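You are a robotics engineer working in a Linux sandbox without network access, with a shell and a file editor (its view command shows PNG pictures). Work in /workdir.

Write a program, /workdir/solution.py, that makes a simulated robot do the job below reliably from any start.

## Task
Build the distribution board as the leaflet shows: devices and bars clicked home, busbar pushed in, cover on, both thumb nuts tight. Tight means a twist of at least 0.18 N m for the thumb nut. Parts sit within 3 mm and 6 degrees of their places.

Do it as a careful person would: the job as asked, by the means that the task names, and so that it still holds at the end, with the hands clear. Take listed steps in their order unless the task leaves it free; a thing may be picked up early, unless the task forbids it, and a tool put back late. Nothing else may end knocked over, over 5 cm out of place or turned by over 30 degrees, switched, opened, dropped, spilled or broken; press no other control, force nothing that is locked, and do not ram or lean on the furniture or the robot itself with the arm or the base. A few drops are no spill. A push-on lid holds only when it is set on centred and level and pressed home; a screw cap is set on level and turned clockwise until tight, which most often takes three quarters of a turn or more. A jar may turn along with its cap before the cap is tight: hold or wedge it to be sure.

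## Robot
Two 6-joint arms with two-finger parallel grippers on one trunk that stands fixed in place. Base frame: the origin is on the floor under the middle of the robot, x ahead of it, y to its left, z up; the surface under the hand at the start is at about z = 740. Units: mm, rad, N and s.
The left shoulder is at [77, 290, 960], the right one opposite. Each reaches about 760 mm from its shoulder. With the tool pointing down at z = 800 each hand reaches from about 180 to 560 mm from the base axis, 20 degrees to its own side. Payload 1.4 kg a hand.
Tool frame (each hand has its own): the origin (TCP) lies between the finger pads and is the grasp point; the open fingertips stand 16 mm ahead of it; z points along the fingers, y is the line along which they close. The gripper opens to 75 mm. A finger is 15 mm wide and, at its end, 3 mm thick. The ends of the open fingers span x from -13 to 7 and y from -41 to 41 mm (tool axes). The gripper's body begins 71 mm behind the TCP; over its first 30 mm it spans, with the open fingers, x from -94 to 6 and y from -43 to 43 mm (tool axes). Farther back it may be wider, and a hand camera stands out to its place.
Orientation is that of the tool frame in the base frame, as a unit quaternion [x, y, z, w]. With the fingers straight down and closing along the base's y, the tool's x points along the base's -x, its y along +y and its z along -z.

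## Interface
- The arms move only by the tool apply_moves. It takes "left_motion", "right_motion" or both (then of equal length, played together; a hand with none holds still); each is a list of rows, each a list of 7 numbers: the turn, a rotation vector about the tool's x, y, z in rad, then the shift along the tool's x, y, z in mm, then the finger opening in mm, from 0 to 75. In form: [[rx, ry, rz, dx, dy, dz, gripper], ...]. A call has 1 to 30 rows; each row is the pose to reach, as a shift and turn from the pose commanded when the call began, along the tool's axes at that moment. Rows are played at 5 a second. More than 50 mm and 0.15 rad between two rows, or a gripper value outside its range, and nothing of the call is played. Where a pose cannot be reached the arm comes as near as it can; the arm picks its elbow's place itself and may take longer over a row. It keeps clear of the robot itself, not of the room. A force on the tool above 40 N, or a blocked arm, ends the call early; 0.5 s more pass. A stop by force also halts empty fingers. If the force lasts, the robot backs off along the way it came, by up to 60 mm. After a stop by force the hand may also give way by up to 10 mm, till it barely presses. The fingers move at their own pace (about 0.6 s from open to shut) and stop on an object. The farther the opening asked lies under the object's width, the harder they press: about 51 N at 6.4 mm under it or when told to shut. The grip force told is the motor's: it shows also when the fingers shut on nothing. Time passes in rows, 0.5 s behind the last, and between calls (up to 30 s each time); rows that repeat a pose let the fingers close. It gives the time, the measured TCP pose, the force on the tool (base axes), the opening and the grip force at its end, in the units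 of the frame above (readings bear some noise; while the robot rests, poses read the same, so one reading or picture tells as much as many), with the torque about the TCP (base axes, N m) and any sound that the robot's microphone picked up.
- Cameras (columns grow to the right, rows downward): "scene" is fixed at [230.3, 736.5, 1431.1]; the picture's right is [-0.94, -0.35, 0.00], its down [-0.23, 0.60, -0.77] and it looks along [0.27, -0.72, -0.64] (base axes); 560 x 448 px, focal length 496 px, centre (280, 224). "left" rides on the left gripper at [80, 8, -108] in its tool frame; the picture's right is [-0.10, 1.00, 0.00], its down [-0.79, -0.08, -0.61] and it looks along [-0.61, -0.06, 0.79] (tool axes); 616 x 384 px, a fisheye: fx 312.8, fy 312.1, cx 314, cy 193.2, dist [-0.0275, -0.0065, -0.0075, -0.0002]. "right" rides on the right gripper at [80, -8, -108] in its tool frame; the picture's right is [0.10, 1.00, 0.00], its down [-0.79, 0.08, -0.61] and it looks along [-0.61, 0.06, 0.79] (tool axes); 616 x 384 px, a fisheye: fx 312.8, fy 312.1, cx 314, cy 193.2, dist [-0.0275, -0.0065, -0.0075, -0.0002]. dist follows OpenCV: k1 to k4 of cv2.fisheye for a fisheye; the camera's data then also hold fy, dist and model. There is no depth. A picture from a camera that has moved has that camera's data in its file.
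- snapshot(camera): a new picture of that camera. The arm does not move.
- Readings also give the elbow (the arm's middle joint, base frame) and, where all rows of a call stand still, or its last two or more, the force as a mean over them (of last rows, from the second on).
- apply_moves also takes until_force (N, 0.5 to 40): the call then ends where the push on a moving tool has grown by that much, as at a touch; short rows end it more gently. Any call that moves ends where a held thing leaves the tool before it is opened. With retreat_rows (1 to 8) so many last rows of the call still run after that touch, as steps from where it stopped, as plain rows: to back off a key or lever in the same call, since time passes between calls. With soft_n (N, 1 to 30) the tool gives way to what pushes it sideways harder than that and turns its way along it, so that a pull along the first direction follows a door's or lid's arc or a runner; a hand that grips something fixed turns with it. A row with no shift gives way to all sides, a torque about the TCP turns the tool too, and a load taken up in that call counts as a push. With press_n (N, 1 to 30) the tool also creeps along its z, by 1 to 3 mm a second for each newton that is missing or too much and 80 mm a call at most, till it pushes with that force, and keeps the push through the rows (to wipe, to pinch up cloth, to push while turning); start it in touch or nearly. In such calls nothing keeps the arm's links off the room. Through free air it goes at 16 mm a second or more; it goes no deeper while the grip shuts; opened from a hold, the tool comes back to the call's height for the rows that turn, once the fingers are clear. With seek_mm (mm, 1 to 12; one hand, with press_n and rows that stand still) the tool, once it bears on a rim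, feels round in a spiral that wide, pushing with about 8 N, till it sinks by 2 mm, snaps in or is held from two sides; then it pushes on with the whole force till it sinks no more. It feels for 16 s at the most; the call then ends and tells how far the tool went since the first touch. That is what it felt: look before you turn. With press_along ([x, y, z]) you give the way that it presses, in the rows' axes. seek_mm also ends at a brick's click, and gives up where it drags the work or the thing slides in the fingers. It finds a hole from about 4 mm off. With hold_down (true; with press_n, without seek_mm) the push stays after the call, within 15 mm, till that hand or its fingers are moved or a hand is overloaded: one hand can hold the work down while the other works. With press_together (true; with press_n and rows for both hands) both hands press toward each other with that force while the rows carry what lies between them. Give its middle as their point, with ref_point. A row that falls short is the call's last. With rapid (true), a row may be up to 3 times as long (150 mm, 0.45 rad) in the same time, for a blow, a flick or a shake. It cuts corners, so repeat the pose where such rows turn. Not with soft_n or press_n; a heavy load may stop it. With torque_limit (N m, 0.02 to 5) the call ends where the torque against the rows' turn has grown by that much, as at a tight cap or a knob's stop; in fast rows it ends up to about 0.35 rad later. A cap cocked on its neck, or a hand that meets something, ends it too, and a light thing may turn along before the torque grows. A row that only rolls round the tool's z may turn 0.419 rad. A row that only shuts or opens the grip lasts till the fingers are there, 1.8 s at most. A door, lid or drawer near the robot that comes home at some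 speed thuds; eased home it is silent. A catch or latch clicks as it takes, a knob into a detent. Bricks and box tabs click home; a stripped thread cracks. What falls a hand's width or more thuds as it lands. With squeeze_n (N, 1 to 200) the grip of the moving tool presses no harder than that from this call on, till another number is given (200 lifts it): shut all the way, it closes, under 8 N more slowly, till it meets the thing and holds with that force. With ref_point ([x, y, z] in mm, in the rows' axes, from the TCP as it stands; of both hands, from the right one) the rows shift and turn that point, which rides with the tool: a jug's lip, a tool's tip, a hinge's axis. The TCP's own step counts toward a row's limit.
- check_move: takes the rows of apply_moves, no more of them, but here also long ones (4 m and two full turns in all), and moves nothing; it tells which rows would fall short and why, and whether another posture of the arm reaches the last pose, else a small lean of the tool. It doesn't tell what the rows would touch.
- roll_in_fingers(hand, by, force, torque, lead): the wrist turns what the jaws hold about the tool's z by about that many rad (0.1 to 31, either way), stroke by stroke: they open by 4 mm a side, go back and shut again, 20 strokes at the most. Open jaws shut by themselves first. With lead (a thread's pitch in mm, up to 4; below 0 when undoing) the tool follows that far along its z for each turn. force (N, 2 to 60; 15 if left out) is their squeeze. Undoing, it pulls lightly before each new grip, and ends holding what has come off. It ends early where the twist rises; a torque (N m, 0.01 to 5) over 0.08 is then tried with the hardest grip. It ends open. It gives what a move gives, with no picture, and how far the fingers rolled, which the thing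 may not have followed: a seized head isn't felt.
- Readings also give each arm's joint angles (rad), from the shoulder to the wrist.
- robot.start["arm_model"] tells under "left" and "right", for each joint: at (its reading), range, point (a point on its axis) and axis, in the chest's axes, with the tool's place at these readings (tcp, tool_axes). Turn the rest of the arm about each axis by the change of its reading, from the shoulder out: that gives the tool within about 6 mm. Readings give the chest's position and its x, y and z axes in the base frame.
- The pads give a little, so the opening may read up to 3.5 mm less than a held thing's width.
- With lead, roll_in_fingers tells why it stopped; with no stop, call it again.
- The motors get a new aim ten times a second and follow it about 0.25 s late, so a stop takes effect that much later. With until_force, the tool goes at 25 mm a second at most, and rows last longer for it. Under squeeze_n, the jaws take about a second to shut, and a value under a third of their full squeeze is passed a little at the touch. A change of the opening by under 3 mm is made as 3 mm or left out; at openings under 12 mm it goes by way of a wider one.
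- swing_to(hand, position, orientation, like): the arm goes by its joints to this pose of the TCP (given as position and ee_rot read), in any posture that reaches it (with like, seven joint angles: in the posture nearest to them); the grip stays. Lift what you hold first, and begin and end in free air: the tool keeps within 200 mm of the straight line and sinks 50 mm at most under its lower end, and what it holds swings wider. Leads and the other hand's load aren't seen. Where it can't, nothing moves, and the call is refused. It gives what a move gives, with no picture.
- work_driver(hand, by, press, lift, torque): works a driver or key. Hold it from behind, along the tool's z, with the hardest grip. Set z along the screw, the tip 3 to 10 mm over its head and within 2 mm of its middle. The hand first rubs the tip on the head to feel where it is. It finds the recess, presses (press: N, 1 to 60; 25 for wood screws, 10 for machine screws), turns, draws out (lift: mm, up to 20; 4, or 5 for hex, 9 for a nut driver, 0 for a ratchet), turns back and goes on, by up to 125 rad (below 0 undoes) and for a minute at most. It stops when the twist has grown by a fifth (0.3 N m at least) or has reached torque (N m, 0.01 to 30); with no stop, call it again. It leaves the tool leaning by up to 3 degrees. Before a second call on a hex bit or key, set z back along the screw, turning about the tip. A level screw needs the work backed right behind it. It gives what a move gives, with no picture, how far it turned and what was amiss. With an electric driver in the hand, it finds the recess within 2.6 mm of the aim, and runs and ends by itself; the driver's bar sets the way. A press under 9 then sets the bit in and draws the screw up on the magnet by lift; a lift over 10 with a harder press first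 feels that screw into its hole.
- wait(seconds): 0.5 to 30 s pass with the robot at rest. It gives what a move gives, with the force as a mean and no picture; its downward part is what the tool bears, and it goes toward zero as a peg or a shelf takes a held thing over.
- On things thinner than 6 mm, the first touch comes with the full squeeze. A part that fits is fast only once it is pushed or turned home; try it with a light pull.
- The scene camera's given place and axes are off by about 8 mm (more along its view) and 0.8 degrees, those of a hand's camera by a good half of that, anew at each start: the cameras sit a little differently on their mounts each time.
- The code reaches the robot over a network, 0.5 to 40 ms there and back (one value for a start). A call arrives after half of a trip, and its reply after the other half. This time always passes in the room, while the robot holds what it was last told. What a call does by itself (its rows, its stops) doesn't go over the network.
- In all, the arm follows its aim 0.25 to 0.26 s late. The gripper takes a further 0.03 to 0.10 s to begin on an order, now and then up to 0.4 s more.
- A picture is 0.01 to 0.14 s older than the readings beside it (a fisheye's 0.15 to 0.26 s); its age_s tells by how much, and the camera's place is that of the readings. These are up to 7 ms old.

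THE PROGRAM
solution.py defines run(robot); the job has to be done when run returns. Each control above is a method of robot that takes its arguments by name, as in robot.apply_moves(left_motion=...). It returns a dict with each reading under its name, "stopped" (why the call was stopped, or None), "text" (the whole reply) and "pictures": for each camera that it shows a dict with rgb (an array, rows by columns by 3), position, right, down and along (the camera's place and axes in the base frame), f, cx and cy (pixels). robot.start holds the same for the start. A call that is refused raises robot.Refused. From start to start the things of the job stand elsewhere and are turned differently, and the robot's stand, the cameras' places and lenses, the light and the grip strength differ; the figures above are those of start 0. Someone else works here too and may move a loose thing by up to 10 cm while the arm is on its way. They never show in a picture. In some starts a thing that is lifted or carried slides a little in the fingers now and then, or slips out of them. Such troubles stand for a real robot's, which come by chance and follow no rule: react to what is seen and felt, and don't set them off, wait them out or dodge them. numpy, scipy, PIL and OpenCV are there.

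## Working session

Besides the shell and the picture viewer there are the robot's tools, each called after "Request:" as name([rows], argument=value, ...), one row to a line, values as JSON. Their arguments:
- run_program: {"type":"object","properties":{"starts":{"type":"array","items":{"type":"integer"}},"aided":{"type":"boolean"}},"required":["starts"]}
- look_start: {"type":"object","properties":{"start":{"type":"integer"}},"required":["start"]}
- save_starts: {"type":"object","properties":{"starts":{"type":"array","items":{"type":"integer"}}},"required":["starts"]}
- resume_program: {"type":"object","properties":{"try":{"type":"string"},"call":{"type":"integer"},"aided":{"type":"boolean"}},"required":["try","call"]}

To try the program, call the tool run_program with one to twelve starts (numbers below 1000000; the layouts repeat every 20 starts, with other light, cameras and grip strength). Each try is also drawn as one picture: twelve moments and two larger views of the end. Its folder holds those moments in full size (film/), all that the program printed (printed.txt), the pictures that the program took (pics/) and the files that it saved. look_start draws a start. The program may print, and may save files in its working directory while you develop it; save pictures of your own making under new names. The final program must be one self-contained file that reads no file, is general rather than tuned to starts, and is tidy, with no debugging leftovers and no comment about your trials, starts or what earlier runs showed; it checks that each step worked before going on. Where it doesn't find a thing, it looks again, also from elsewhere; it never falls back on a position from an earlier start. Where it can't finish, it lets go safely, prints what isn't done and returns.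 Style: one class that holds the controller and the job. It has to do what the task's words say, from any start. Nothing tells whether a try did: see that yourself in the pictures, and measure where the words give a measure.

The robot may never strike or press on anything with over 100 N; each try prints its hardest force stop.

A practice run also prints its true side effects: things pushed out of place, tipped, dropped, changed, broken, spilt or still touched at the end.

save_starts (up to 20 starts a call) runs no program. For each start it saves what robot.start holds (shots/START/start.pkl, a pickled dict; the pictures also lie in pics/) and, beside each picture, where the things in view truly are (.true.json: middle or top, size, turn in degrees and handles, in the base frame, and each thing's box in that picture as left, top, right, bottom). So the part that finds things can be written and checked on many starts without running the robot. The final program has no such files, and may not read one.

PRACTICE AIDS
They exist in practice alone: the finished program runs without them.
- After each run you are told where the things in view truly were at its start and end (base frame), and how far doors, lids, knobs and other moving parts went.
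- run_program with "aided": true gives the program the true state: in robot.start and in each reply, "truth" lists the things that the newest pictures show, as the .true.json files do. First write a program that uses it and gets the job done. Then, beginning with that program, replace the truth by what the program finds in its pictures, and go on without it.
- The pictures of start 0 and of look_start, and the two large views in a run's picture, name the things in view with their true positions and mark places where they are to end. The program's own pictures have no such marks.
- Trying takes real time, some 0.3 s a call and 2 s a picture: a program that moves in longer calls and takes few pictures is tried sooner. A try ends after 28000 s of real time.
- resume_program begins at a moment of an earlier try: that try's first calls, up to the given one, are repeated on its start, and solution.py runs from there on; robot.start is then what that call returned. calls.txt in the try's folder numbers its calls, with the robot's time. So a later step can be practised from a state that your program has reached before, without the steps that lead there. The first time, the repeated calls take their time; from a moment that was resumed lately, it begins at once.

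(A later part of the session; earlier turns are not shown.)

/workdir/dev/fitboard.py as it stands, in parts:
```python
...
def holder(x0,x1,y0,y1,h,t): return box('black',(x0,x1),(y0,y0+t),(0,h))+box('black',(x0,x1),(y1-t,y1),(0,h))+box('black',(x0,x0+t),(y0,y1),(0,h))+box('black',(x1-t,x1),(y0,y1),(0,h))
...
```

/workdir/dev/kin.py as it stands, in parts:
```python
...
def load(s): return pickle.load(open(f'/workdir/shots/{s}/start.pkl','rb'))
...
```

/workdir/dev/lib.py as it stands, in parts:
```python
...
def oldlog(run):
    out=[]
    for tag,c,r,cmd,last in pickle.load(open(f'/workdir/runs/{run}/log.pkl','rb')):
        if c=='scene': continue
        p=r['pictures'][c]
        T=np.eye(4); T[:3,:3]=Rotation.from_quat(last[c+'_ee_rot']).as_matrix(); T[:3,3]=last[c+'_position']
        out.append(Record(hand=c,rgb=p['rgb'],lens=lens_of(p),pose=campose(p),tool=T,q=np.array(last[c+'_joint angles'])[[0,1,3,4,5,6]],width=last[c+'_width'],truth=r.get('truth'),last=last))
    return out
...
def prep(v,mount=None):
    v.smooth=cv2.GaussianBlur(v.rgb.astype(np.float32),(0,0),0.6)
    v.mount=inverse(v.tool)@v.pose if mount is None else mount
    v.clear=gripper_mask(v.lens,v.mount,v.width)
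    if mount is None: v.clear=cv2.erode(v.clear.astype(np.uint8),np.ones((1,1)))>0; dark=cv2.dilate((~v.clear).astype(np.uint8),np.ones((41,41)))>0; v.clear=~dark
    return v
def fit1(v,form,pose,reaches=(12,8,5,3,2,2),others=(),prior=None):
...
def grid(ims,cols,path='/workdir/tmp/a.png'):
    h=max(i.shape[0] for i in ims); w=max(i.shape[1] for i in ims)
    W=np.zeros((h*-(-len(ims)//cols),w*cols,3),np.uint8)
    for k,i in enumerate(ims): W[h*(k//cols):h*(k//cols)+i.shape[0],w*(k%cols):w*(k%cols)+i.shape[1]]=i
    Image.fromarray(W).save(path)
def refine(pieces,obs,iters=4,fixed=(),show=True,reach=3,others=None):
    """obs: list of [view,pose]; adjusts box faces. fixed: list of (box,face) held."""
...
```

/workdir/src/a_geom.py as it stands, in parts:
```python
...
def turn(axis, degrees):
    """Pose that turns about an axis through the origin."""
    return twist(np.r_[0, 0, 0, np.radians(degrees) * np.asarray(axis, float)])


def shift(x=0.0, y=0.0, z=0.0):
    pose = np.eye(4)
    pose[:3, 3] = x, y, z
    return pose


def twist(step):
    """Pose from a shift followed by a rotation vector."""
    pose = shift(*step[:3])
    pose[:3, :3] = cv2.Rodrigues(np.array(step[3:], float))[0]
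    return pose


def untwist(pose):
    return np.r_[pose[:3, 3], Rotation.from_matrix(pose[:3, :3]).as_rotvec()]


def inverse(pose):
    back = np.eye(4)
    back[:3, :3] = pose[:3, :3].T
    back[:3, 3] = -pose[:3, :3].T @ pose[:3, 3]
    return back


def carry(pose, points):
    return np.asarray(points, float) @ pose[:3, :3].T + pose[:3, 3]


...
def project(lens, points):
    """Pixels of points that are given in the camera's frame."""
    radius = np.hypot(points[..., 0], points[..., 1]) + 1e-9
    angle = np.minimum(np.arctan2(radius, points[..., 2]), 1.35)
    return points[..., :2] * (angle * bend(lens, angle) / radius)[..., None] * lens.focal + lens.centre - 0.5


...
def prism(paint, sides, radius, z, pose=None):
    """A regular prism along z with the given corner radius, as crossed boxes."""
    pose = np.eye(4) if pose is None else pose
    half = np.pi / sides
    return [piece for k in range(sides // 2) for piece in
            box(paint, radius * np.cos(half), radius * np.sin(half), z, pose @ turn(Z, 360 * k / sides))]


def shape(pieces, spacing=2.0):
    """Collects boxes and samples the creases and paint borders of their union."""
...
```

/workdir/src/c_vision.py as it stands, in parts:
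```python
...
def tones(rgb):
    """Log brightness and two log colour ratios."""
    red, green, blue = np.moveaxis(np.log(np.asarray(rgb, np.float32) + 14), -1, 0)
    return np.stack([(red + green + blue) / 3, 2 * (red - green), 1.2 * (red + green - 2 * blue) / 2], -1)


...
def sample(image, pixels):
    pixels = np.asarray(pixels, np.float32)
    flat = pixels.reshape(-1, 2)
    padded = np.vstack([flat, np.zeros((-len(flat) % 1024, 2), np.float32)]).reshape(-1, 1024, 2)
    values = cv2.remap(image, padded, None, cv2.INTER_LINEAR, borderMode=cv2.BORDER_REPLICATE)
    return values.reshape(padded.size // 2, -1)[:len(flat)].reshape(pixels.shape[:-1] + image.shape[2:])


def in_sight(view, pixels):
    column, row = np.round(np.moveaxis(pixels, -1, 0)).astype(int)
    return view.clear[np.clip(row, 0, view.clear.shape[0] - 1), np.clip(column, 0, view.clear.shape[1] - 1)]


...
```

```bash
cd /workdir && cat dev/lib.py dev/fitboard.py dev/base1.py dev/mont.py; cat solution.py | tail -70
```

```text
import glob, pickle, json, sys, os
from PIL import Image
for _f in sorted(glob.glob('/workdir/src/[a-x]_*.py')): exec(compile(open(_f).read(),_f,'exec'))
np.set_printoptions(precision=2,suppress=True,linewidth=200)
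def campose(p):
    T=np.eye(4); R=np.array([p['right'],p['down'],p['along']],float).T; u,_,v=np.linalg.svd(R); T[:3,:3]=u@v; T[:3,3]=p['position']; return T
def oldlog(run):
    out=[]
    for tag,c,r,cmd,last in pickle.load(open(f'/workdir/runs/{run}/log.pkl','rb')):
        if c=='scene': continue
        p=r['pictures'][c]
        T=np.eye(4); T[:3,:3]=Rotation.from_quat(last[c+'_ee_rot']).as_matrix(); T[:3,3]=last[c+'_position']
        out.append(Record(hand=c,rgb=p['rgb'],lens=lens_of(p),pose=campose(p),tool=T,q=np.array(last[c+'_joint angles'])[[0,1,3,4,5,6]],width=last[c+'_width'],truth=r.get('truth'),last=last))
    return out
def zoom(rgb,boxx,sc,path,grid=20,gain=1.0,pts=()):
    x0,y0,x1,y1=boxx
    im=cv2.resize(np.clip(rgb[y0:y1,x0:x1]*gain,0,255).astype(np.uint8),None,fx=sc,fy=sc,interpolation=cv2.INTER_CUBIC)
    for P,col in pts:
        for u,v in P: cv2.circle(im,(int(((u-x0+.5)*sc-.5)*16),int(((v-y0+.5)*sc-.5)*16)),14,col,-1,cv2.LINE_AA,4)
    if grid:
        for x in range(-(-x0//grid)*grid,x1,grid): cv2.line(im,(int((x-x0+.5)*sc),0),(int((x-x0+.5)*sc),8),(255,255,0)); cv2.putText(im,str(x),(int((x-x0)*sc)-8,20),0,0.35,(255,255,0))
        for y in range(-(-y0//grid)*grid,y1,grid): cv2.line(im,(0,int((y-y0+.5)*sc)),(8,int((y-y0+.5)*sc)),(255,255,0)); cv2.putText(im,str(y),(10,int((y-y0)*sc)+5),0,0.35,(255,255,0))
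    if path: Image.fromarray(im).save(path)
    return im
def prep(v,mount=None):
    v.smooth=cv2.GaussianBlur(v.rgb.astype(np.float32),(0,0),0.6)
    v.mount=inverse(v.tool)@v.pose if mount is None else mount
    v.clear=gripper_mask(v.lens,v.mount,v.width)
    if mount is None: v.clear=cv2.erode(v.clear.astype(np.uint8),np.ones((1,1)))>0; dark=cv2.dilate((~v.clear).astype(np.uint8),np.ones((41,41)))>0; v.clear=~dark
    return v
def fit1(v,form,pose,reaches=(12,8,5,3,2,2),others=(),prior=None):
    for r in reaches:
        e=visible_edges(v,form,pose,others)
        J,o,w=edge_terms(v,form,pose,e,r)
        x=np.zeros(6)
        for k in range(5):
            W=w*robust(J@x-o,max(r/2,0.8)*(1.5 if k<2 else 1))
            x=np.linalg.solve((J.T*W)@J+np.diag([1e-3]*3+[100]*3),(J.T*W)@o)
        pose=pose@twist(x)
    return pose,(W.sum()/max(e.trust.sum(),1e-6),len(W),np.sqrt((W*(J@x-o)**2).sum()/W.sum()))
def overlay(v,items,boxx=None,sc=2,gain=1.2):
    pts=[]
    for i,(form,pose) in enumerate(items):
        e=visible_edges(v,form,pose,items[:i]+items[i+1:])
        P=project(v.lens,carry(pose,form.points[e.index])); pts.append((np.array([615,383])-P,(255,0,255) if i%2==0 else (0,255,255)))
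    return zoom(v.rgb[::-1,::-1],boxx or (0,0,616,384),sc,None,grid=0,gain=gain,pts=pts)
def grid(ims,cols,path='/workdir/tmp/a.png'):
    h=max(i.shape[0] for i in ims); w=max(i.shape[1] for i in ims)
    W=np.zeros((h*-(-len(ims)//cols),w*cols,3),np.uint8)
    for k,i in enumerate(ims): W[h*(k//cols):h*(k//cols)+i.shape[0],w*(k%cols):w*(k%cols)+i.shape[1]]=i
    Image.fromarray(W).save(path)
def refine(pieces,obs,iters=4,fixed=(),show=True,reach=3,others=None):
    """obs: list of [view,pose]; adjusts box faces. fixed: list of (box,face) held."""
    pieces=[[p[0],p[1].copy(),p[2].copy()] for p in pieces]; nb=len(pieces)*6; n=nb+6*len(obs)
    for it in range(iters):
        F=shape(pieces); Js=[];os_=[];ws=[]
        for k,(v,P) in enumerate(obs):
            e=visible_edges(v,F,P,others[k] if others else ()); J,o,w=edge_terms(v,F,P,e,reach if it<iters-1 else 2)
            if not len(o): continue
            A=np.zeros((len(o),n)); A[:,nb+6*k:nb+6*k+6]=J; s=F.source[e.index]
            for c in (1,2):
                ax=F.axes[s[:,0],:,s[:,c]//2]; A[np.arange(len(o)),s[:,0]*6+s[:,c]]=(J[:,:3]*ax).sum(1)
            Js.append(A);os_.append(o);ws.append(w)
        A=np.vstack(Js);o=np.concatenate(os_);w=np.concatenate(ws); x=np.zeros(n)
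        pr=np.r_[np.full(nb,1.5),np.tile([1e-3]*3+[10]*3,len(obs))]
        for b,f in fixed: pr[b*6+f]=1e6
        for k in range(6):
            W=w*robust(A@x-o,2.0 if k<3 else 1.0); H=(A.T*W)@A; x=np.linalg.solve(H+np.diag(pr),(A.T*W)@o)
        for k in range(len(obs)): obs[k][1]=obs[k][1]@twist(x[nb+6*k:nb+6*k+6])
        for b,p in enumerate(pieces):
            d=x[b*6:b*6+6].reshape(3,2); p[1]=p[1]@shift(*d.mean(1)); p[2]=np.maximum(p[2]+(d[:,1]-d[:,0])/2,0.05)
    print('rms',np.sqrt((W*(A@x-o)**2).sum()/W.sum()),'inl',W.sum()/len(W))
    if show:
        info=np.diag(H)[:nb].reshape(-1,6)
        for b,p in enumerate(pieces):
            c=p[1][:3,:3].T@p[1][:3,3]; r=np.c_[c-p[2],c+p[2]].ravel()
            if info[b].max()>8: print(b,p[0],' '.join(f"{a:7.1f}" if i>8 else '      ?' for a,i in zip(r,info[b])))
    return pieces
from lib import *
def holder(x0,x1,y0,y1,h,t): return box('black',(x0,x1),(y0,y0+t),(0,h))+box('black',(x0,x1),(y1-t,y1),(0,h))+box('black',(x0,x0+t),(y0,y1),(0,h))+box('black',(x1-t,x1),(y0,y1),(0,h))
pieces=box('plate',150,84,(-6,0))+box('steel',(-106,118),17,(0,7.5))+box('slate',(-115,-106),25.5,(0,35))+box('slate',(-36,-24),(-78,-40),(0,20))+box('slate',(49,61),(-78,-40),(0,20))
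for k in range(8): pieces+=box('slate',(-97+25*k,-83+25*k),3,(7.4,7.6))
pieces+=holder(24,86,53.5,74,4,2.5)+holder(-86,-24,53.5,74,4,2.5)
for s in (-1,1): pieces+=prism('steel',6,8,(0,48),shift(133*s)@turn(Z,30))+box('steel',2.7,2.7,(48,63),shift(133*s))
if __name__=='__main__':
    F=shape(pieces); print(len(F.points))
    V=[prep(v) for v in oldlog('004_start0')]
    C=pickle.load(open('../tmp/C3.pkl','rb'))
    import time; t=time.time()
    P,q=fit1(V[3],F,inverse(C)); print(q,time.time()-t)
    Bw=V[3].pose@P; print(Bw)
    ims=[]
    for i in (0,1,2,3,4,5,6,14):
        v=V[i]; best=None
        for k in range(12):
            d=twist(np.r_[0,0,0,np.random.randn(3)*0.03*(k>0)])
            P,q=fit1(v,F,d@inverse(v.pose)@Bw,(20,12,8,5,3,2,2))
            if best is None or q[0]>best[1][0]: best=P,q
        print(i,np.array(best[1]),untwist(inverse(Bw)@v.pose@best[0])*[1,1,1,57,57,57]); v.B=best[0]
        ims.append(overlay(v,[(F,v.B)],sc=1.4))
    grid(ims[:6],2); pickle.dump({i:v.B for i,v in enumerate(V) if hasattr(v,'B')},open('../tmp/B004.pkl','wb'))
import numpy as np, pickle, os, time
from scipy.spatial.transform import Rotation as Rot
np.set_printoptions(precision=2,suppress=True,linewidth=200)
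LOG=open('log.txt','w',buffering=1) if os.path.exists('.link') else None
DOWN=np.diag([-1.,1,-1])
def rv(v): return Rot.from_rotvec(v).as_matrix()
def rz(a): return rv([0,0,np.radians(a)])
def ry(a): return rv([0,np.radians(a),0])
def rx(a): return rv([np.radians(a),0,0])
class Kin:
    def __init__(s,m,chest):
        idx=[0,1,3,4,5,6]
        s.at=np.array(m['at'])[idx]; s.rng=np.array(m['range'])[idx]
        s.pt=np.array(m['point'])[idx]+chest; s.ax=np.array(m['axis'])[idx]
        s.ax/=np.linalg.norm(s.ax,axis=1)[:,None]
        s.p=np.array(m['tcp'])+chest; s.R=Rot.from_matrix(np.array(m['tool_axes']).T).as_matrix()
    def fk(s,q,full=False):
        R=np.eye(3); t=np.zeros(3); pts=[];axs=[]
        Rs=Rot.from_rotvec(s.ax*(q-s.at)[:,None]).as_matrix()
        for i in range(6):
            pts.append(R@s.pt[i]+t); axs.append(R@s.ax[i])
            t=t+R@(s.pt[i]-Rs[i]@s.pt[i]); R=R@Rs[i]
        if full: return R@s.p+t,R@s.R,np.array(pts),np.array(axs)
        return R@s.p+t,R@s.R
    def ik(s,p,R,q=None,n=60):
        q=s.at.copy() if q is None else q.copy()
        for it in range(n):
            pp,RR,pts,axs=s.fk(q,True)
            e=np.r_[p-pp,200*Rot.from_matrix(R@RR.T).as_rotvec()]
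            if np.linalg.norm(e)<0.05: break
            J=np.r_[np.cross(axs,pp-pts).T,200*axs.T]
            dq=np.linalg.solve(J.T@J+25*np.eye(6),J.T@e); m=np.abs(dq).max()
            if m>0.4: dq*=0.4/m
            q=np.clip(q+dq,s.rng[:,0],s.rng[:,1])
        return q,np.linalg.norm(e)
class B:
    def __init__(s,robot):
        s.r=robot; s.last=robot.start; s.log=[]
        s.cmd={h:s.meas(h) for h in ('left','right')}
        s.grip={h:75. for h in ('left','right')}
        s.kin={h:Kin(robot.start['arm_model'][h],np.array(robot.start['chest position'])) for h in s.cmd}
    def meas(s,h):
        return np.array(s.last[h+'_position'],float),Rot.from_quat(s.last[h+'_ee_rot']).as_matrix()
    def q(s,h): return np.array(s.last[h+'_joint angles'])[[0,1,3,4,5,6]]
    def ok(s,h,p,R): return s.kin[h].ik(np.array(p,float),R,s.q(h))[1]<0.5
    def rows(s,h,p,R,g,step=40,rstep=0.13,n=1):
        p0,R0=s.cmd[h]
        d=R0.T@(np.array(p,float)-p0); w=Rot.from_matrix(R0.T@R).as_rotvec()
        n=max(n,int(np.ceil(np.linalg.norm(d)/step)),int(np.ceil(np.linalg.norm(w)/rstep)))
        return [[*map(float,w*(i+1)/n),*map(float,d*(i+1)/n),float(g)] for i in range(n)]
    def go(s,h,p,R=None,g=None,step=40,n=1,hold=0,verbose=False,**kw):
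        if R is None: R=s.cmd[h][1]
        if g is None: g=s.grip[h]
        if not s.ok(h,p,R): print('unreachable',h,p); return None
        rows=s.rows(h,p,R,g,step,n=n); rows+= [rows[-1]]*hold
        s.last=s.r.apply_moves(**{h+'_motion':rows},**kw); s.grip[h]=g
        s.cmd[h]=(np.array(p,float),R)
        pm,Rm=s.meas(h)
        print(file=LOG,*(h,'go',np.array(p),'err',pm-p,np.degrees(Rot.from_matrix(Rm@R.T).as_rotvec()),'F',s.last[h+'_ft_force'],'w',s.last[h+'_width'],'stop',s.last['stopped'],'t',s.last['clock']))
        if verbose: print(s.last['text'], s.last.keys(), list(s.last.get('pictures',{})))
        return s.last
    def snap(s,c,tag=''):
        r=s.r.snapshot(camera=c); s.log.append((tag,c,r,dict(s.cmd),{k:v for k,v in s.last.items() if k!='pictures'})); return r
    def save(s): pickle.dump(s.log,open('log.pkl','wb'))
HULL=np.array([[6,0,16],[-7,0,16],[-92,25,-65],[-92,-25,-65],[-92,45,-75],[-92,-45,-75],[0,45,-70],[0,-45,-70],[80,0,-90],[110,0,-115],[90,20,-114],[90,-20,-114],[-120,0,-166],[-44,75,-166],[-44,-75,-166]],float)
def clear(k,q,zmin):
    p,R=k.fk(q); P=HULL@R.T+p
    return P[:,2].min()>zmin and (P[:,0]-(P[:,2]-740)*0.48<660)[np.abs(P[:,1]+70)<290].all()
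def goq(b,h,q,g=0,hold=2):
    k=b.kin[h]; q0=b.qc[h]; p0,R0=b.cmd[h]
    for n in range(1,200):
        P=[k.fk(q0+(q-q0)*i/n) for i in range(n+1)]
        if all(np.linalg.norm(a[0]-c[0])<45 and Rot.from_matrix(a[1].T@c[1]).magnitude()<0.14 for a,c in zip(P,P[1:])): break
    P=P[1:]+[P[-1]]*hold
    for i in range(0,len(P),16):
        p0,R0=b.cmd[h]
        rows=[[*map(float,Rot.from_matrix(R0.T@R).as_rotvec()),*map(float,R0.T@(p-p0)),float(g)] for p,R in P[i:i+16]]
        b.last=b.r.apply_moves(**{h+'_motion':rows}); b.cmd[h]=P[i:i+16][-1]
    b.qc[h]=q; b.grip[h]=g
    pm,Rm=b.meas(h); print(h,'q',q,'dq',(b.q(h)-q)*1000,'err',pm-b.cmd[h][0],'F',b.last[h+'_ft_force'],b.last['stopped'],b.last['clock'],file=LOG)
def viewq(b,h,T,dist,rng,zmin,maxtilt=55,yaw=None):
    k=b.kin[h]
    for _ in range(300):
        R=rz(rng.uniform(-150,150) if yaw is None else yaw+rng.uniform(-25,25))@ry(-rng.uniform(-30,maxtilt))@rx(rng.uniform(-25,25))@DOWN
        a=np.radians(rng.uniform(15,24)); d=np.array([-np.sin(a),0,np.cos(a)])
        p=np.array(T)-R@(d*dist*rng.uniform(0.9,1.2))-R@np.array([80,0,-108.])
        q,e=k.ik(p,R,n=25)
        if e>0.2 or np.min(np.r_[q-k.rng[:,0],k.rng[:,1]-q])<0.1 or q[2]<0.25 or p[0]<200: continue
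        if all(clear(k,b.qc[h]+(q-b.qc[h])*t,zmin) for t in np.linspace(0.1,1,10)): return q
import sys
from PIL import Image
# usage: mont.py out cols scale files...
out,cols,sc=sys.argv[1],int(sys.argv[2]),float(sys.argv[3]); fs=sys.argv[4:]
ims=[Image.open(f).convert('RGB') for f in fs]
ims=[i.rotate(180) if ('left' in f or 'right' in f) else i for i,f in zip(ims,fs)]
ims=[i.resize((int(i.width*sc),int(i.height*sc)),Image.LANCZOS) for i in ims]
w=max(i.width for i in ims);h=max(i.height for i in ims)
W=Image.new('RGB',(w*cols,h*((len(ims)+cols-1)//cols)))
for k,i in enumerate(ims): W.paste(i,(w*(k%cols),h*(k//cols)))
W.save(out)
class B:
    def __init__(s,robot):
        s.r=robot; s.last=robot.start; s.log=[]
        s.cmd={h:s.meas(h) for h in ('left','right')}
        s.grip={h:75. for h in ('left','right')}
        s.kin={h:Kin(robot.start['arm_model'][h],np.array(robot.start['chest position'])) for h in s.cmd}
    def meas(s,h):
        return np.array(s.last[h+'_position'],float),Rot.from_quat(s.last[h+'_ee_rot']).as_matrix()
    def q(s,h): return np.array(s.last[h+'_joint angles'])[[0,1,3,4,5,6]]
    def ok(s,h,p,R): return s.kin[h].ik(np.array(p,float),R,s.q(h))[1]<0.5
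    def rows(s,h,p,R,g,step=40,rstep=0.13,n=1):
        p0,R0=s.cmd[h]
        d=R0.T@(np.array(p,float)-p0); w=Rot.from_matrix(R0.T@R).as_rotvec()
        n=max(n,int(np.ceil(np.linalg.norm(d)/step)),int(np.ceil(np.linalg.norm(w)/rstep)))
        return [[*map(float,w*(i+1)/n),*map(float,d*(i+1)/n),float(g)] for i in range(n)]
    def go(s,h,p,R=None,g=None,step=40,n=1,hold=0,verbose=False,**kw):
        if R is None: R=s.cmd[h][1]
        if g is None: g=s.grip[h]
        if not s.ok(h,p,R): print('unreachable',h,p); return None
        rows=s.rows(h,p,R,g,step,n=n); rows+= [rows[-1]]*hold
        s.last=s.r.apply_moves(**{h+'_motion':rows},**kw); s.grip[h]=g
        s.cmd[h]=(np.array(p,float),R)
        pm,Rm=s.meas(h)
        print(file=LOG,*(h,'go',np.array(p),'err',pm-p,np.degrees(Rot.from_matrix(Rm@R.T).as_rotvec()),'F',s.last[h+'_ft_force'],'w',s.last[h+'_width'],'stop',s.last['stopped'],'t',s.last['clock']))
        if verbose: print(s.last['text'], s.last.keys(), list(s.last.get('pictures',{})))
        return s.last
    def snap(s,c,tag=''):
        r=s.r.snapshot(camera=c); s.log.append((tag,c,r,dict(s.cmd),{k:v for k,v in s.last.items() if k!='pictures'})); return r
    def save(s): pickle.dump(s.log,open('log.pkl','wb'))
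HULL=np.array([[6,0,16],[-7,0,16],[-92,25,-65],[-92,-25,-65],[-92,45,-75],[-92,-45,-75],[0,45,-70],[0,-45,-70],[80,0,-90],[110,0,-115],[90,20,-114],[90,-20,-114],[-120,0,-166],[-44,75,-166],[-44,-75,-166]],float)
def clear(k,q,zmin):
    p,R=k.fk(q); P=HULL@R.T+p
    return P[:,2].min()>zmin and (P[:,0]-(P[:,2]-740)*0.48<660)[np.abs(P[:,1]+70)<290].all()
def goq(b,h,q,g=0,hold=2):
    k=b.kin[h]; q0=b.qc[h]; p0,R0=b.cmd[h]
    for n in range(1,200):
        P=[k.fk(q0+(q-q0)*i/n) for i in range(n+1)]
        if all(np.linalg.norm(a[0]-c[0])<45 and Rot.from_matrix(a[1].T@c[1]).magnitude()<0.14 for a,c in zip(P,P[1:])): break
    P=P[1:]+[P[-1]]*hold
    for i in range(0,len(P),16):
        p0,R0=b.cmd[h]
        rows=[[*map(float,Rot.from_matrix(R0.T@R).as_rotvec()),*map(float,R0.T@(p-p0)),float(g)] for p,R in P[i:i+16]]
        b.last=b.r.apply_moves(**{h+'_motion':rows}); b.cmd[h]=P[i:i+16][-1]
    b.qc[h]=q; b.grip[h]=g
    pm,Rm=b.meas(h); print(h,'q',q,'dq',(b.q(h)-q)*1000,'err',pm-b.cmd[h][0],'F',b.last[h+'_ft_force'],b.last['stopped'],b.last['clock'],file=LOG)
def viewq(b,h,T,dist,rng,zmin,maxtilt=55,yaw=None):
    k=b.kin[h]
    for _ in range(300):
        R=rz(rng.uniform(-150,150) if yaw is None else yaw+rng.uniform(-25,25))@ry(-rng.uniform(-30,maxtilt))@rx(rng.uniform(-25,25))@DOWN
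        a=np.radians(rng.uniform(15,24)); d=np.array([-np.sin(a),0,np.cos(a)])
        p=np.array(T)-R@(d*dist*rng.uniform(0.9,1.2))-R@np.array([80,0,-108.])
        q,e=k.ik(p,R,n=25)
        if e>0.2 or np.min(np.r_[q-k.rng[:,0],k.rng[:,1]-q])<0.1 or q[2]<0.25 or p[0]<200: continue
        if all(clear(k,b.qc[h]+(q-b.qc[h])*t,zmin) for t in np.linspace(0.1,1,10)): return q
def run(robot):
    b=B(robot); rng=np.random.default_rng(1)
    b.go('left',[280,420,1000],DOWN,0); b.go('right',[280,-420,1000],DOWN,0)
    b.qc={h:b.kin[h].ik(*b.cmd[h])[0] for h in b.cmd}; home=dict(b.qc)
    for h in ('right','left'):
        for i in range(20):
            q=viewq(b,h,[495+rng.uniform(-30,30),-50+rng.uniform(-70,70),750],rng.uniform(190,330),rng,835)
            if q is not None: goq(b,h,q); b.snap(h,'board')
        for t in robot.start['truth']:
            c=t['centre']
            if (c[1]>0)!=(h=='left') or t['name']=='thumb nut' or (t['name']=='circuit breaker' and c[0]>420): continue
            for yaw in (-70,0,70):
                q=viewq(b,h,c,260 if 'cover' in t['name'] else 160,rng,830 if h=='left' else 815,yaw=yaw)
                if q is not None: goq(b,h,q); b.snap(h,t['name'])
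        goq(b,h,home[h])
    b.save()
```

View /workdir/start0/pics/000_scene.png

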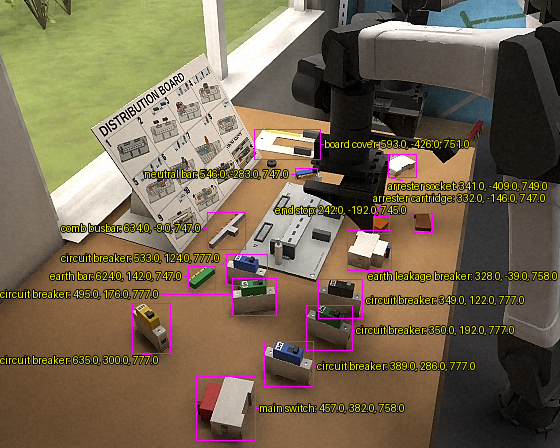

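```bash
cd /workdir/dev && cat > t1.py <<'E'
from lib import *
for run in ('007_start1','007_start5','007_start18','007_start19'):
    L=pickle.load(open(f'/workdir/runs/{run}/log.pkl','rb'))
    print(run,len(L),[ (i,e[0][:6],e[1][0]) for i,e in enumerate(L) if e[0]!='board'])
print(json.dumps(L[0][2]['truth'])[:2500])
print(L[0][4].keys())
E
python t1.py; ls ../runs/007_start1 ../runs/007_start1/film; ls ../pics
```

```text
007_start1 49 [(20, 'board ', 'r'), (21, 'board ', 'r'), (22, 'board ', 'r'), (43, 'earth ', 'l'), (44, 'earth ', 'l'), (45, 'earth ', 'l'), (46, 'circui', 'l'), (47, 'circui', 'l'), (48, 'circui', 'l')]
007_start5 44 [(20, 'board ', 'r'), (21, 'board ', 'r'), (22, 'board ', 'r'), (43, 'circui', 'l')]
007_start18 46 [(20, 'board ', 'r'), (21, 'board ', 'r'), (22, 'board ', 'r'), (43, 'circui', 'l'), (44, 'circui', 'l'), (45, 'circui', 'l')]
007_start19 47 [(20, 'board ', 'r'), (21, 'board ', 'r'), (22, 'board ', 'r'), (43, 'earth ', 'l'), (44, 'circui', 'l'), (45, 'circui', 'l'), (46, 'circui', 'l')]
[{"name": "comb busbar", "centre": [357.0, -91.0, 747.0], "size": [126.0, 40.0, 14.0], "yaw": 136.0, "tilt": 0, "foot_top_z": [740.0, 754.0]}, {"name": "board cover", "centre": [443.0, -417.0, 751.0], "size": [294.0, 116.0, 23.0], "yaw": -2.0, "tilt": 0, "foot_top_z": [740.0, 763.0]}, {"name": "main switch", "centre": [320.0, 33.0, 758.0], "size": [36.0, 76.0, 75.0], "yaw": 165.0, "tilt": 90, "foot_top_z": [740.0, 775.0]}, {"name": "earth leakage breaker", "centre": [641.0, 61.0, 777.0], "size": [36.0, 76.0, 75.0], "yaw": 1.0, "tilt": 0, "foot_top_z": [740.0, 815.0]}, {"name": "circuit breaker", "centre": [554.0, 227.0, 777.0], "size": [18.0, 76.0, 75.0], "yaw": -112.0, "tilt": 0, "foot_top_z": [740.0, 815.0]}, {"name": "circuit breaker", "centre": [545.0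, 159.0, 777.0], "size": [18.0, 76.0, 75.0], "yaw": -102.0, "tilt": 0, "foot_top_z": [740.0, 815.0]}, {"name": "circuit breaker", "centre": [444.0, 154.0, 777.0], "size": [18.0, 76.0, 75.0], "yaw": -100.0, "tilt": 0, "foot_top_z": [740.0, 815.0]}, {"name": "circuit breaker", "centre": [460.0, 359.0, 777.0], "size": [18.0, 76.0, 75.0], "yaw": -126.0, "tilt": 0, "foot_top_z": [740.0, 815.0]}, {"name": "circuit breaker", "centre": [331.0, 288.0, 777.0], "size": [18.0, 76.0, 75.0], "yaw": -116.0, "tilt": 0, "foot_top_z": [740.0, 815.0]}, {"name": "circuit breaker", "centre": [557.0, 325.0, 777.0], "size": [18.0, 76.0, 75.0], "yaw": -110.0, "tilt": 0, "foot_top_z": [740.0, 815.0]}, {"name": "arrester socket", "centre": [379.0, -184.0, 749.0], "size": [18.0, 76.0, 62.0], "yaw": -141.0, "tilt": 90, "foot_top_z": [740.0, 758.0]}, {"name": "end stop", "centre": [272.0, -212.0, 745.0], "size": [10.0, 52.0, 34.0], "yaw": 71.0, "tilt": 90, "foot_top_z": [740.0, 750.0]}, {"name": "arrester cartridge", "centre": [635.0, -23.0, 747.0], "size": [13.0, 34.0, 32.0], "yaw": 24.0, "tilt": 90, "foot_top_z": [740.0, 753.0]}, {"name": "neutral bar", "centre": [621.0, -193.0, 747.0], "size": [56.0, 14.0, 22.0], "yaw": 52.0, "tilt": 90, "foot_top_z": [740.0, 754.0]}, {"name": "earth bar", "centre": [644.0, 344.0, 747.0], "size": [56.0, 14.0, 22.0], "yaw": 99.0, "tilt": 90, "foot_top_z": [740.0, 754.0]}, {"name": "thumb nut", "centre": [443.0, -270.0, 746.0], "size": [26.0, 26.0, 13.0], "yaw": 32.0, "tilt": 0, "foot_top_z": [740.0, 753.0]}]
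dict_keys(['stopped', 'text', 'clock', 'left_position', 'left_ee_rot', 'left_ft_force', 'left_mean force', 'left_ft_torque', 'left_width', 'left_grasp_force', 'left_joint angles', 'left_elbow', 'right_position', 'right_ee_rot', 'right_ft_force', 'right_mean force', 'right_ft_torque', 'right_width', 'right_grasp_force', 'right_joint angles', 'right_elbow', "right joints allow a turn about the tool's z of", 'chest position', 'chest axes', 'truth'])
../runs/007_start1:
calls.txt
film
film.png
log.pkl
log.txt
pics
printed.txt
solution.py

../runs/007_start1/film:
00_0s.png
01_13s.png
02_31s.png
03_46s.png
04_67s.png
05_78s.png
06_98s.png
07_111s.png
08_133s.png
09_151s.png
10_181s.png
11_191s.png
```

```bash
cd /workdir/dev && cat > t1.py <<'E'
from lib import *
V=oldlog('007_start1')
grid([cv2.resize(v.rgb[::-1,::-1],None,fx=0.6,fy=0.6,interpolation=cv2.INTER_AREA) for v in V[:8]+V[20:27]+V[43:48]],4)
for run in ('007_start1','007_start5','007_start18','007_start19'):
    V=oldlog(run)
    names=set()
    for v in V:
        for t in v.truth: names.add(t['name'])
    print(run,names)
    for v in V:
        for t in v.truth:
            if 'base' in t['name'] or t['name'] in('distribution board','board','rail'): print(t); break
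        else: continue
        break
E
python t1.py; cat ../runs/007_start1/log.txt | head -20;  cat ../runs/007_start1/printed.txt | head; python - <<'E'
import json,glob
print(open('/workdir/shots/1/pics/000_scene.true.json').read()[:600])
E
```

```text
007_start1 {'main switch', 'neutral bar', 'comb busbar', 'board cover', 'arrester cartridge', 'arrester socket', 'thumb nut', 'earth leakage breaker', 'circuit breaker', 'earth bar', 'end stop'}
007_start5 {'main switch', 'neutral bar', 'comb busbar', 'board cover', 'arrester cartridge', 'arrester socket', 'thumb nut', 'earth leakage breaker', 'circuit breaker', 'earth bar', 'end stop'}
007_start18 {'main switch', 'neutral bar', 'comb busbar', 'board cover', 'arrester cartridge', 'arrester socket', 'thumb nut', 'earth leakage breaker', 'circuit breaker', 'earth bar', 'end stop'}
007_start19 {'main switch', 'neutral bar', 'comb busbar', 'board cover', 'arrester cartridge', 'arrester socket', 'thumb nut', 'earth leakage breaker', 'circuit breaker', 'earth bar', 'end stop'}
left go [ 280  420 1000] err [-0.1  1.6 -0.9] [0.   0.11 0.23] F [1.2, 0.9, 0.4] w 0.0 stop None t 1.4
right go [ 280 -420 1000] err [-1.6 -2.2 -0.4] [-0.57  0.    0.  ] F [-1.7, 0.1, -0.2] w 0.0 stop None t 3.7
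right q [ 0.88  1.22  0.51  1.35  2.   -0.76] dq [ -0.34 -18.66  29.66 -16.82  -6.64   3.1 ] err [-1.12  0.33  1.08] F [-0.6, -0.5, -0.1] None 8.4
right q [0.43 0.88 0.98 1.1  1.59 1.07] dq [ 0.03  4.41  5.48 -4.05  1.16 -3.93] err [-0.84 -0.38 -3.43] F [1.0, 0.1, 1.2] None 13.2
right q [ 0.46  0.35  2.    0.13  1.4  -0.08] dq [-1.35  6.25 -3.19  2.6   3.39  4.24] err [ 0.47 -0.76 -1.79] F [0.2, -0.4, -0.3] None 16.2
right q [0.12 0.75 1.42 1.04 1.04 1.95] dq [ 1.46 -4.28  5.53 -3.95  3.02  0.44] err [-0.7   0.17  0.31] F [-1.1, -0.2, -0.4] None 21.7
right q [0.78 0.81 0.82 1.34 1.85 1.33] dq [-0.69 -6.4  11.23 -4.6  -4.57  5.32] err [-0.5  -0.38  0.1 ] F [-0.7, -0.9, 0.3] None 25.0
right q [0.43 0.66 1.43 0.76 1.49 1.68] dq [ 1.56  7.25  1.3   2.34  1.42 -2.36] err [-1.38 -0.72 -3.24] F [0.6, 0.9, -0.2] None 27.2
right q [ 0.57  0.93  0.96  1.08  1.33 -1.55] dq [ -1.77 -10.98  12.21  -9.38   2.49   7.59] err [ 0.5  -1.09  2.17] F [-1.4, -0.6, 0.5] None 33.4
right q [ 0.31  0.65  1.41  0.93  1.05 -1.8 ] dq [-1.99  6.05 -0.65  1.92  4.07  0.6 ] err [-0.43 -1.64 -2.76] F [-0.1, -0.6, -0.6] None 34.9
right q [0.77 0.92 0.93 1.28 2.12 1.25] dq [-3.37 -3.5  -0.83  0.24 -6.02 -5.14] err [ 0.73 -0.47  2.05] F [0.3, -1.0, -0.4] None 40.6
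right q [0.37 0.84 1.12 1.03 1.44 1.07] dq [ 0.22  5.86 -3.15  4.    2.93  2.91] err [-0.44 -0.44 -1.92] F [-0.1, 0.4, 0.0] None 42.8
right q [ 0.42  0.38  1.81  0.5   1.26 -0.45] dq [-1.69  7.23 -2.74  4.7   5.79  1.97] err [ 0.57 -1.96 -1.88] F [1.3, 0.4, -0.7] None 46.3
right q [0.49 0.39 1.5  1.   1.67 0.35] dq [-3.12  0.01  2.56 -0.09 -4.86 -4.26] err [-0.44 -1.14 -0.87] F [0.5, 0.8, 0.7] None 48.6
right q [0.57 0.32 1.85 0.54 1.74 1.17] dq [-2.9   6.63 -6.08  6.09 -2.95 -1.39] err [ 0.3  -0.19 -1.1 ] F [0.6, 0.4, -0.5] None 50.8
right q [0.71 0.67 1.29 0.97 2.   1.72] dq [-2.04 -5.84  4.61  0.67 -3.15 -0.99] err [-0.67 -0.95  1.88] F [-0.3, -0.6, 0.2] None 52.5
right q [ 0.06  0.41  1.83  0.55  0.87 -0.63] dq [ 0.4   1.53  6.66 -2.38  5.77  6.09] err [-1.44 -0.51 -2.54] F [0.7, -0.2, -0.6] None 57.2
right q [ 0.53  0.69  1.25  0.99  1.65 -0.68] dq [-1.13 -3.21  1.19 -0.94 -5.07  4.71] err [0.03 0.36 1.33] F [-1.0, -0.5, -0.6] None 59.6
right q [ 0.65  0.44  1.91  0.26  1.88 -0.25] dq [-3.45  5.51 -1.7   2.88 -5.9  -0.98] err [-0.25 -1.06 -2.31] F [0.3, 0.8, -0.9] None 61.6
right q [ 0.48 -0.05  2.42 -0.    1.44 -0.45] dq [-0.31  3.74 -6.41  9.66 -0.29  0.23] err [ 0.06  0.09 -0.31] F [0.1, 0.0, -0.9] None 63.1
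{"time_s": 0.0, "things": [{"name": "comb busbar", "centre": [292.0, -39.0, 747.0], "size": [126.0, 40.0, 14.0], "yaw": 146.0, "tilt": 0, "foot_top_z": [740.0, 754.0], "box": [229, 211, 280, 231]}, {"name": "board cover", "centre": [523.0, -412.0, 751.0], "size": [294.0, 116.0, 23.0], "yaw": -160.0, "tilt": 0, "foot_top_z": [740.0, 763.0], "box": [328, 283, 494, 401]}, {"name": "main switch", "centre": [684.0, 323.0, 758.0], "size": [36.0, 76.0, 75.0], "yaw": -112.0, "tilt": 90, "foot_top_z": [740.0, 775.0], "box": [351, 114, 378, 136]}, {"name": "earth leakage breaker", "centre": [590.0, 214.
```

View /workdir/tmp/a.png

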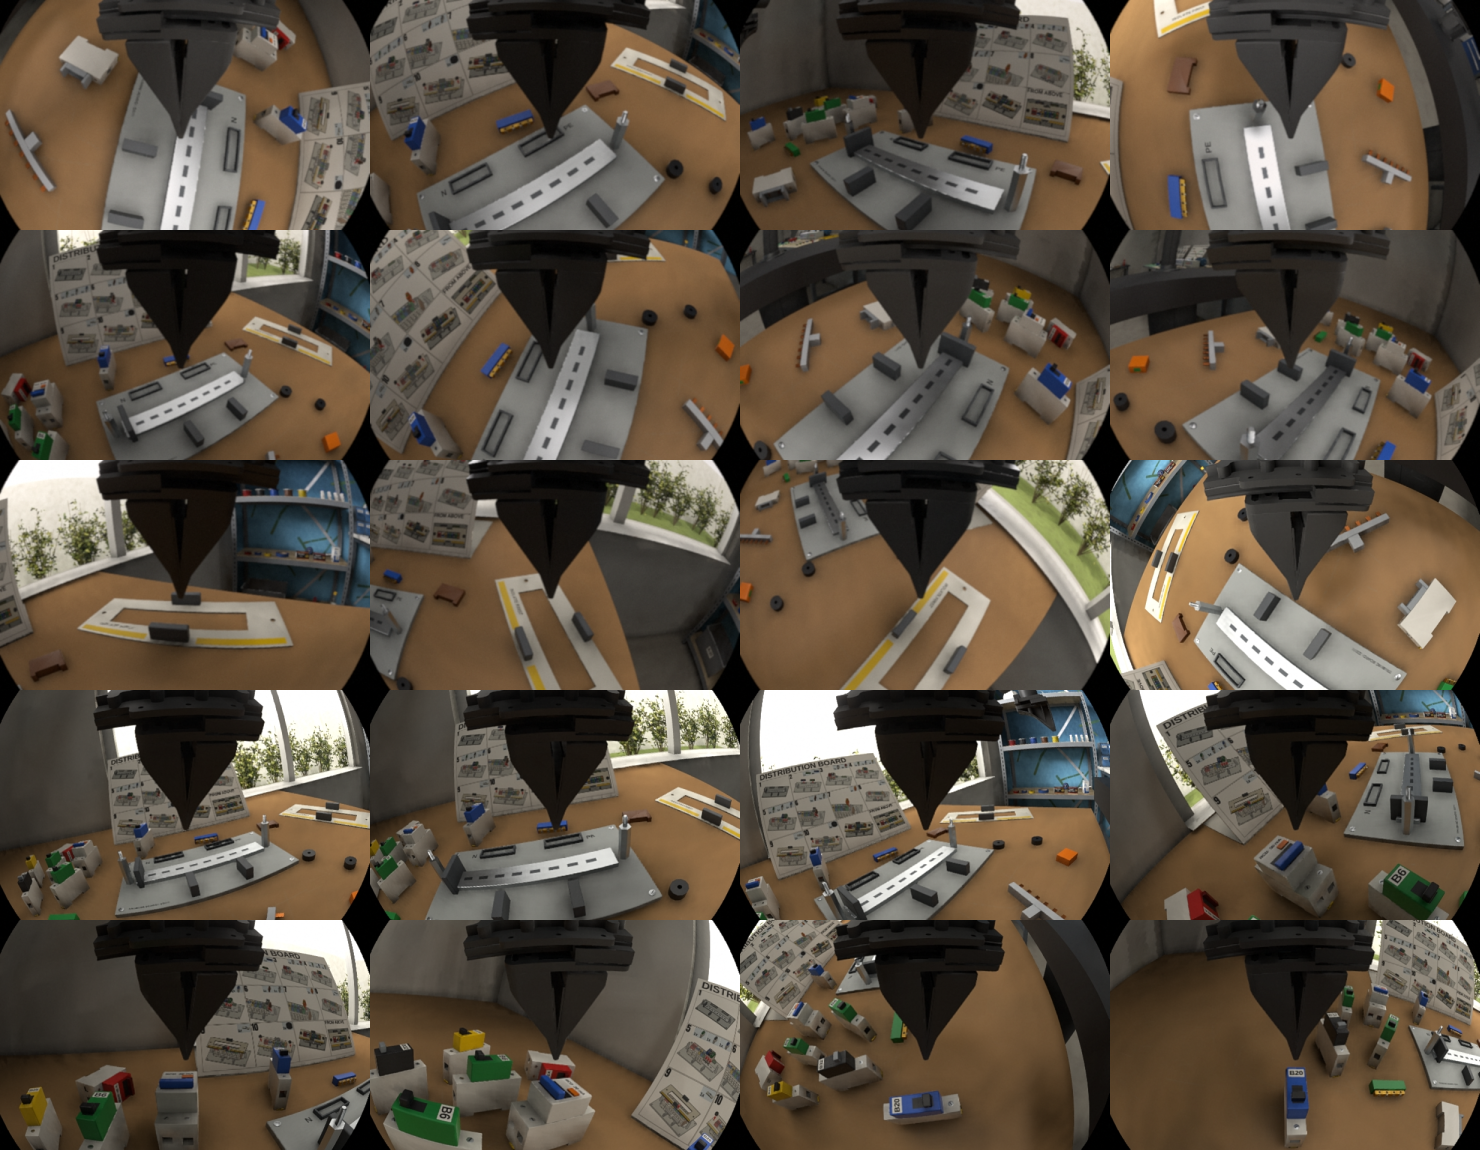

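```bash
cd /workdir/dev && cat > fb3.py <<'E'
from lib import *
from fitboard import holder
import time
pieces=box('plate',150,85,(-8,0))+box('steel',(-104.5,118),17.5,(0,7.3))+box('slate',(-114,-104.5),25.5,(0,35))+box('slate',(-35,-23),(-78,-40),(0,20))+box('slate',(49,61),(-78,-40),(0,20))
for k in range(8): pieces+=box('slate',(-97+25*k,-83+25*k),3,(7.2,7.4))
pieces+=holder(24,86.5,53.6,74.2,3.5,2.8)+holder(-86.5,-24,53.6,74.2,3.5,2.8)
for s in (-1,1): pieces+=prism('steel',6,7.5,(0,48),shift(133*s)@turn(Z,30))+box('steel',2.7,2.7,(48,63),shift(133*s))
F=shape(pieces)
def coarse(v,rng):
    # region score: plate points grey, ring outside table-coloured
    t=tones(v.smooth); warm=np.clip((t[...,1]+t[...,2]-0.45)/0.25,-1,1).astype(np.float32)
    inner=np.array([(x,y,0) for x in np.linspace(-142,142,13) for y in (-77,77)]+[(x,y,0) for x in (-142,142) for y in np.linspace(-60,60,6)])
    outer=np.array([(x,y,-8) for x in np.linspace(-150,150,13) for y in (-95,95)]+[(x,y,-8) for x in (-160,160) for y in np.linspace(-60,60,6)])
    P=np.vstack([inner,outer]); sg=np.r_[-np.ones(len(inner)),np.ones(len(outer))]
    out=[]
    C=inverse(v.pose)
    g=np.array([(x,y,0) for x in range(430,580,5) for y in range(-160,60,5)])
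    for yaw in range(-108,-70,2):
        W=carry(shift(0,0,748)@turn(Z,yaw),P)[None]+g[:,None]
        px=project(v.lens,carry(C,W)); s=(sample(warm,px)*sg*in_sight(v,px)).sum(1)
        i=s.argmax(); out.append((s[i],shift(*g[i,:2],748)@turn(Z,yaw)))
    return max(out,key=lambda o:o[0])
if __name__=='__main__':
  res={}
  rng=np.random.default_rng(0)
  for run in ('007_start1','007_start5','007_start18','007_start19'):
    V=[prep(v) for v in oldlog(run)]
    for h in ('right','left'):
        idx=[i for i,v in enumerate(V) if v.hand==h][:20]
        for i in idx:
            v=V[i]; s,B=coarse(v,rng); best=None
            for k in range(4):
                d=twist(np.r_[0,0,0,rng.normal(size=3)*0.012*(k>0)])
                P,q=fit1(v,F,d@inverse(v.pose)@B,(14,10,7,5,3,2,2))
                if best is None or q[0]>best[1][0]: best=P,q
                if q[0]>0.58: break
            res[run,i]=best
            u=untwist(turn(Z,90)@shift(*-(v.pose@best[0])[:3,3])@v.pose@best[0])
            print(run,h[0],i,np.array(best[1]),(v.pose@best[0])[:3,3],np.degrees(u[3:]),flush=True)
  pickle.dump(res,open('../tmp/B007.pkl','wb'))
E
time python fb3.py > ../tmp/fb3.txt; head -40 ../tmp/fb3.txt; awk '{print $5}' ../tmp/fb3.txt | sort -n | awk 'NR%10==1' | tr '\n' ' '
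```

```text
007_start1 r 0 [  0.43 691.     0.3 ] [494.67  12.96 760.42] [1.39 2.88 2.38]
007_start1 r 1 [  0.66 874.     0.35] [493.26 -14.99 761.21] [2.71 2.45 2.69]
007_start1 r 2 [   0.16 1065.      0.49] [504.05 -19.46 745.11] [ 7.01 -0.72  0.41]
007_start1 r 3 [  0.72 549.     0.31] [497.41 -18.74 766.39] [4.71 2.41 2.15]
007_start1 r 4 [   0.68 1048.      0.33] [492.08  -1.04 759.38] [1.44 3.   2.69]
007_start1 r 5 [  0.68 638.     0.36] [494.35 -11.4  764.9 ] [3.11 2.62 2.87]
007_start1 r 6 [  0.65 780.     0.36] [505.49 -14.13 760.58] [4.3  3.27 2.73]
007_start1 r 7 [  0.64 823.     0.34] [507.01 -19.76 762.71] [5.66 2.5  2.12]
007_start1 r 8 [   0.64 1145.      0.36] [484.69  -5.83 755.95] [0.78 2.61 2.27]
007_start1 r 9 [  0.67 967.     0.34] [492.48 -15.06 762.32] [3.06 2.54 2.92]
007_start1 r 10 [  0.21 918.     0.48] [524.25 -15.17 757.28] [-2.91  1.85  3.41]
007_start1 r 11 [   0.63 1050.      0.35] [492.54 -12.37 764.59] [2.86 1.7  2.66]
007_start1 r 12 [  0.65 990.     0.33] [489.42  -8.35 766.38] [2.76 1.97 2.81]
007_start1 r 13 [  0.65 752.     0.38] [489.18  -4.01 759.76] [1.62 2.68 2.79]
007_start1 r 14 [  0.59 835.     0.4 ] [500.03 -30.68 760.18] [5.87 0.27 1.86]
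007_start1 r 15 [  0.72 567.     0.31] [497.13 -18.28 762.29] [3.36 1.99 2.69]
007_start1 r 16 [  0.23 923.     0.5 ] [495.64  15.38 758.5 ] [ 4.51 -2.2  -1.07]
007_start1 r 17 [  0.22 885.     0.47] [523.64  35.93 744.65] [6.82 3.72 3.89]
007_start1 r 18 [  0.7  548.     0.34] [493.56 -10.89 763.89] [2.77 2.87 2.71]
007_start1 r 19 [  0.68 866.     0.34] [498.64 -16.5  761.64] [3.59 2.1  2.82]
007_start1 l 23 [  0.78 614.     0.27] [502.   -31.28 748.04] [ 0.17  4.01 -3.96]
007_start1 l 24 [  0.72 986.     0.33] [497.17 -29.53 741.31] [-0.43  4.41 -3.41]
007_start1 l 25 [   0.66 1052.      0.35] [496.57 -22.55 742.92] [-1.49  4.16 -4.19]
007_start1 l 26 [  0.46 897.     0.44] [502.95 -25.54 737.87] [ 1.85  1.34 -6.05]
007_start1 l 27 [  0.73 633.     0.32] [487.5  -31.88 740.5 ] [ 0.82  0.56 -4.76]
007_start1 l 28 [  0.71 525.     0.31] [499.18 -32.89 741.81] [ 1.88  1.56 -4.1 ]
007_start1 l 29 [  0.75 754.     0.3 ] [500.78 -28.82 745.89] [ 0.69  3.92 -3.47]
007_start1 l 30 [   0.7  1110.      0.33] [501.09 -29.26 748.91] [-0.48  3.53 -4.22]
007_start1 l 31 [  0.76 623.     0.32] [500.98 -32.78 744.65] [ 0.77  1.55 -4.49]
007_start1 l 32 [  0.74 660.     0.29] [499.19 -27.83 743.14] [ 0.84  1.72 -4.77]
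007_start1 l 33 [  0.73 659.     0.36] [498.44 -34.18 743.59] [ 1.    0.85 -4.28]
007_start1 l 34 [  0.33 692.     0.38] [487.87 -54.34 738.35] [-0.11  2.14 -4.65]
007_start1 l 35 [  0.68 650.     0.35] [493.87 -34.02 741.74] [ 2.32  0.5  -3.66]
007_start1 l 36 [  0.67 730.     0.33] [495.42 -33.51 734.08] [ 1.25  3.65 -2.6 ]
007_start1 l 37 [  0.78 635.     0.27] [493.57 -35.58 742.38] [ 1.4   0.76 -3.96]
007_start1 l 38 [  0.63 620.     0.41] [493.03 -35.8  741.5 ] [ 2.5   0.54 -3.21]
007_start1 l 39 [  0.67 808.     0.39] [496.56 -31.33 743.11] [ 1.16  1.32 -4.22]
007_start1 l 40 [  0.67 501.     0.36] [503.75 -32.93 745.61] [ 1.64  1.69 -4.24]
007_start1 l 41 [   0.73 1007.      0.32] [499.49 -32.94 741.76] [ 0.88  3.96 -3.26]
007_start1 l 42 [  0.72 704.     0.31] [497.11 -31.84 745.75] [-0.77  3.17 -4.73]
0.16 0.25 0.33 0.41 0.6 0.63 0.65 0.66 0.67 0.68 0.69 0.7 0.7 0.72 0.73 0.75 
real	0m46.281s
user	1m3.466s
sys	0m1.683s
```

```bash
cd /workdir/dev && cat > fb4.py <<'E'
from fb3 import *
res=pickle.load(open('../tmp/B007.pkl','rb')); rng=np.random.default_rng(0)
obs=[];keys=[]
for run in ('007_start1','007_start5','007_start18','007_start19'):
    V=[prep(v) for v in oldlog(run)]
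    for (r,i),(P,q) in list(res.items()):
        if r!=run: continue
        v=V[i]
        if q[0]<0.55:
            good=[V[j].pose@res[run,j][0] for (rr,j) in res if rr==run and V[j].hand==v.hand and res[run,j][1][0]>0.6]
            for B in good:
                P2,q2=fit1(v,F,inverse(v.pose)@B,(14,10,7,5,3,2,2))
                if q2[0]>q[0]: P,q=P2,q2
                if q[0]>0.58: break
            res[run,i]=P,q
        if q[0]>0.55:
            if len(keys)%3==0: obs.append([v,P])
            keys.append((run,i))
print(len(keys),len(obs))
pickle.dump(res,open('../tmp/B007.pkl','wb'))
p2=refine(pieces,obs,fixed=[(0,0),(0,1),(0,5),(0,2)])
pickle.dump(p2,open('../tmp/boardpieces.pkl','wb'))
E
time python fb4.py
```

```text
155 52
rms 0.26051288815070245 inl 0.6191802305870701
0 plate  -150.0   150.0   -85.0    84.7    -7.2    -0.0
1 steel  -104.5   118.1   -17.4    17.1     0.2     7.5
2 slate  -113.9  -104.7   -25.7    25.2     1.0    35.9
3 slate   -34.9   -23.0   -78.3   -40.2     0.7    20.8
4 slate    49.3    61.1   -78.3   -40.1     0.8    20.8
5 slate   -97.1   -83.2    -3.1     2.7       ?     7.8
6 slate   -72.0   -58.1    -3.2     2.6       ?     7.8
7 slate   -46.9   -33.1    -3.2     2.6       ?     7.9
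8 slate   -21.8    -8.0    -3.2     2.6       ?     7.9
9 slate     3.2    17.0    -3.2     2.6       ?     7.9
10 slate    28.3    42.1    -3.2     2.6       ?     7.9
11 slate    53.3    67.2    -3.2     2.6       ?     7.9
12 slate    78.4    92.2    -3.2     2.6       ?     7.9
13 black    24.5    86.1    53.6    55.4     0.9     4.9
14 black    24.2    86.6    71.1    74.0     1.0     4.2
15 black    23.8    27.2       ?       ?     1.1     3.2
16 black    83.1    86.7       ?    74.2     1.5     4.1
17 black       ?       ?    53.5    56.2     1.2     4.0
18 black   -86.5       ?    71.3    73.4     1.0     4.7
19 black   -86.4   -83.3    54.5    74.2     0.7     4.7
20 black   -27.0   -23.7    54.1    74.2     0.9     4.0
21 steel  -121.3  -107.6    62.3    70.3       ?    49.8
22 steel       ?     7.1       ?       ?       ?    49.2
23 steel   107.6   121.4       ?    71.0       ?    49.6
24 steel  -134.5  -129.8    -2.2     2.1       ?    63.7
25 steel   108.9   121.6   -69.3   -61.7       ?    49.1
26 steel    -8.2     5.8  -133.0  -129.6       ?    50.4
27 steel  -122.4  -107.1   -66.7   -65.3       ?    50.4
28 steel   130.5   134.7    -2.0     2.4       ?    64.4
real	0m21.904s
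user	0m35.855s
sys	0m2.254s
```

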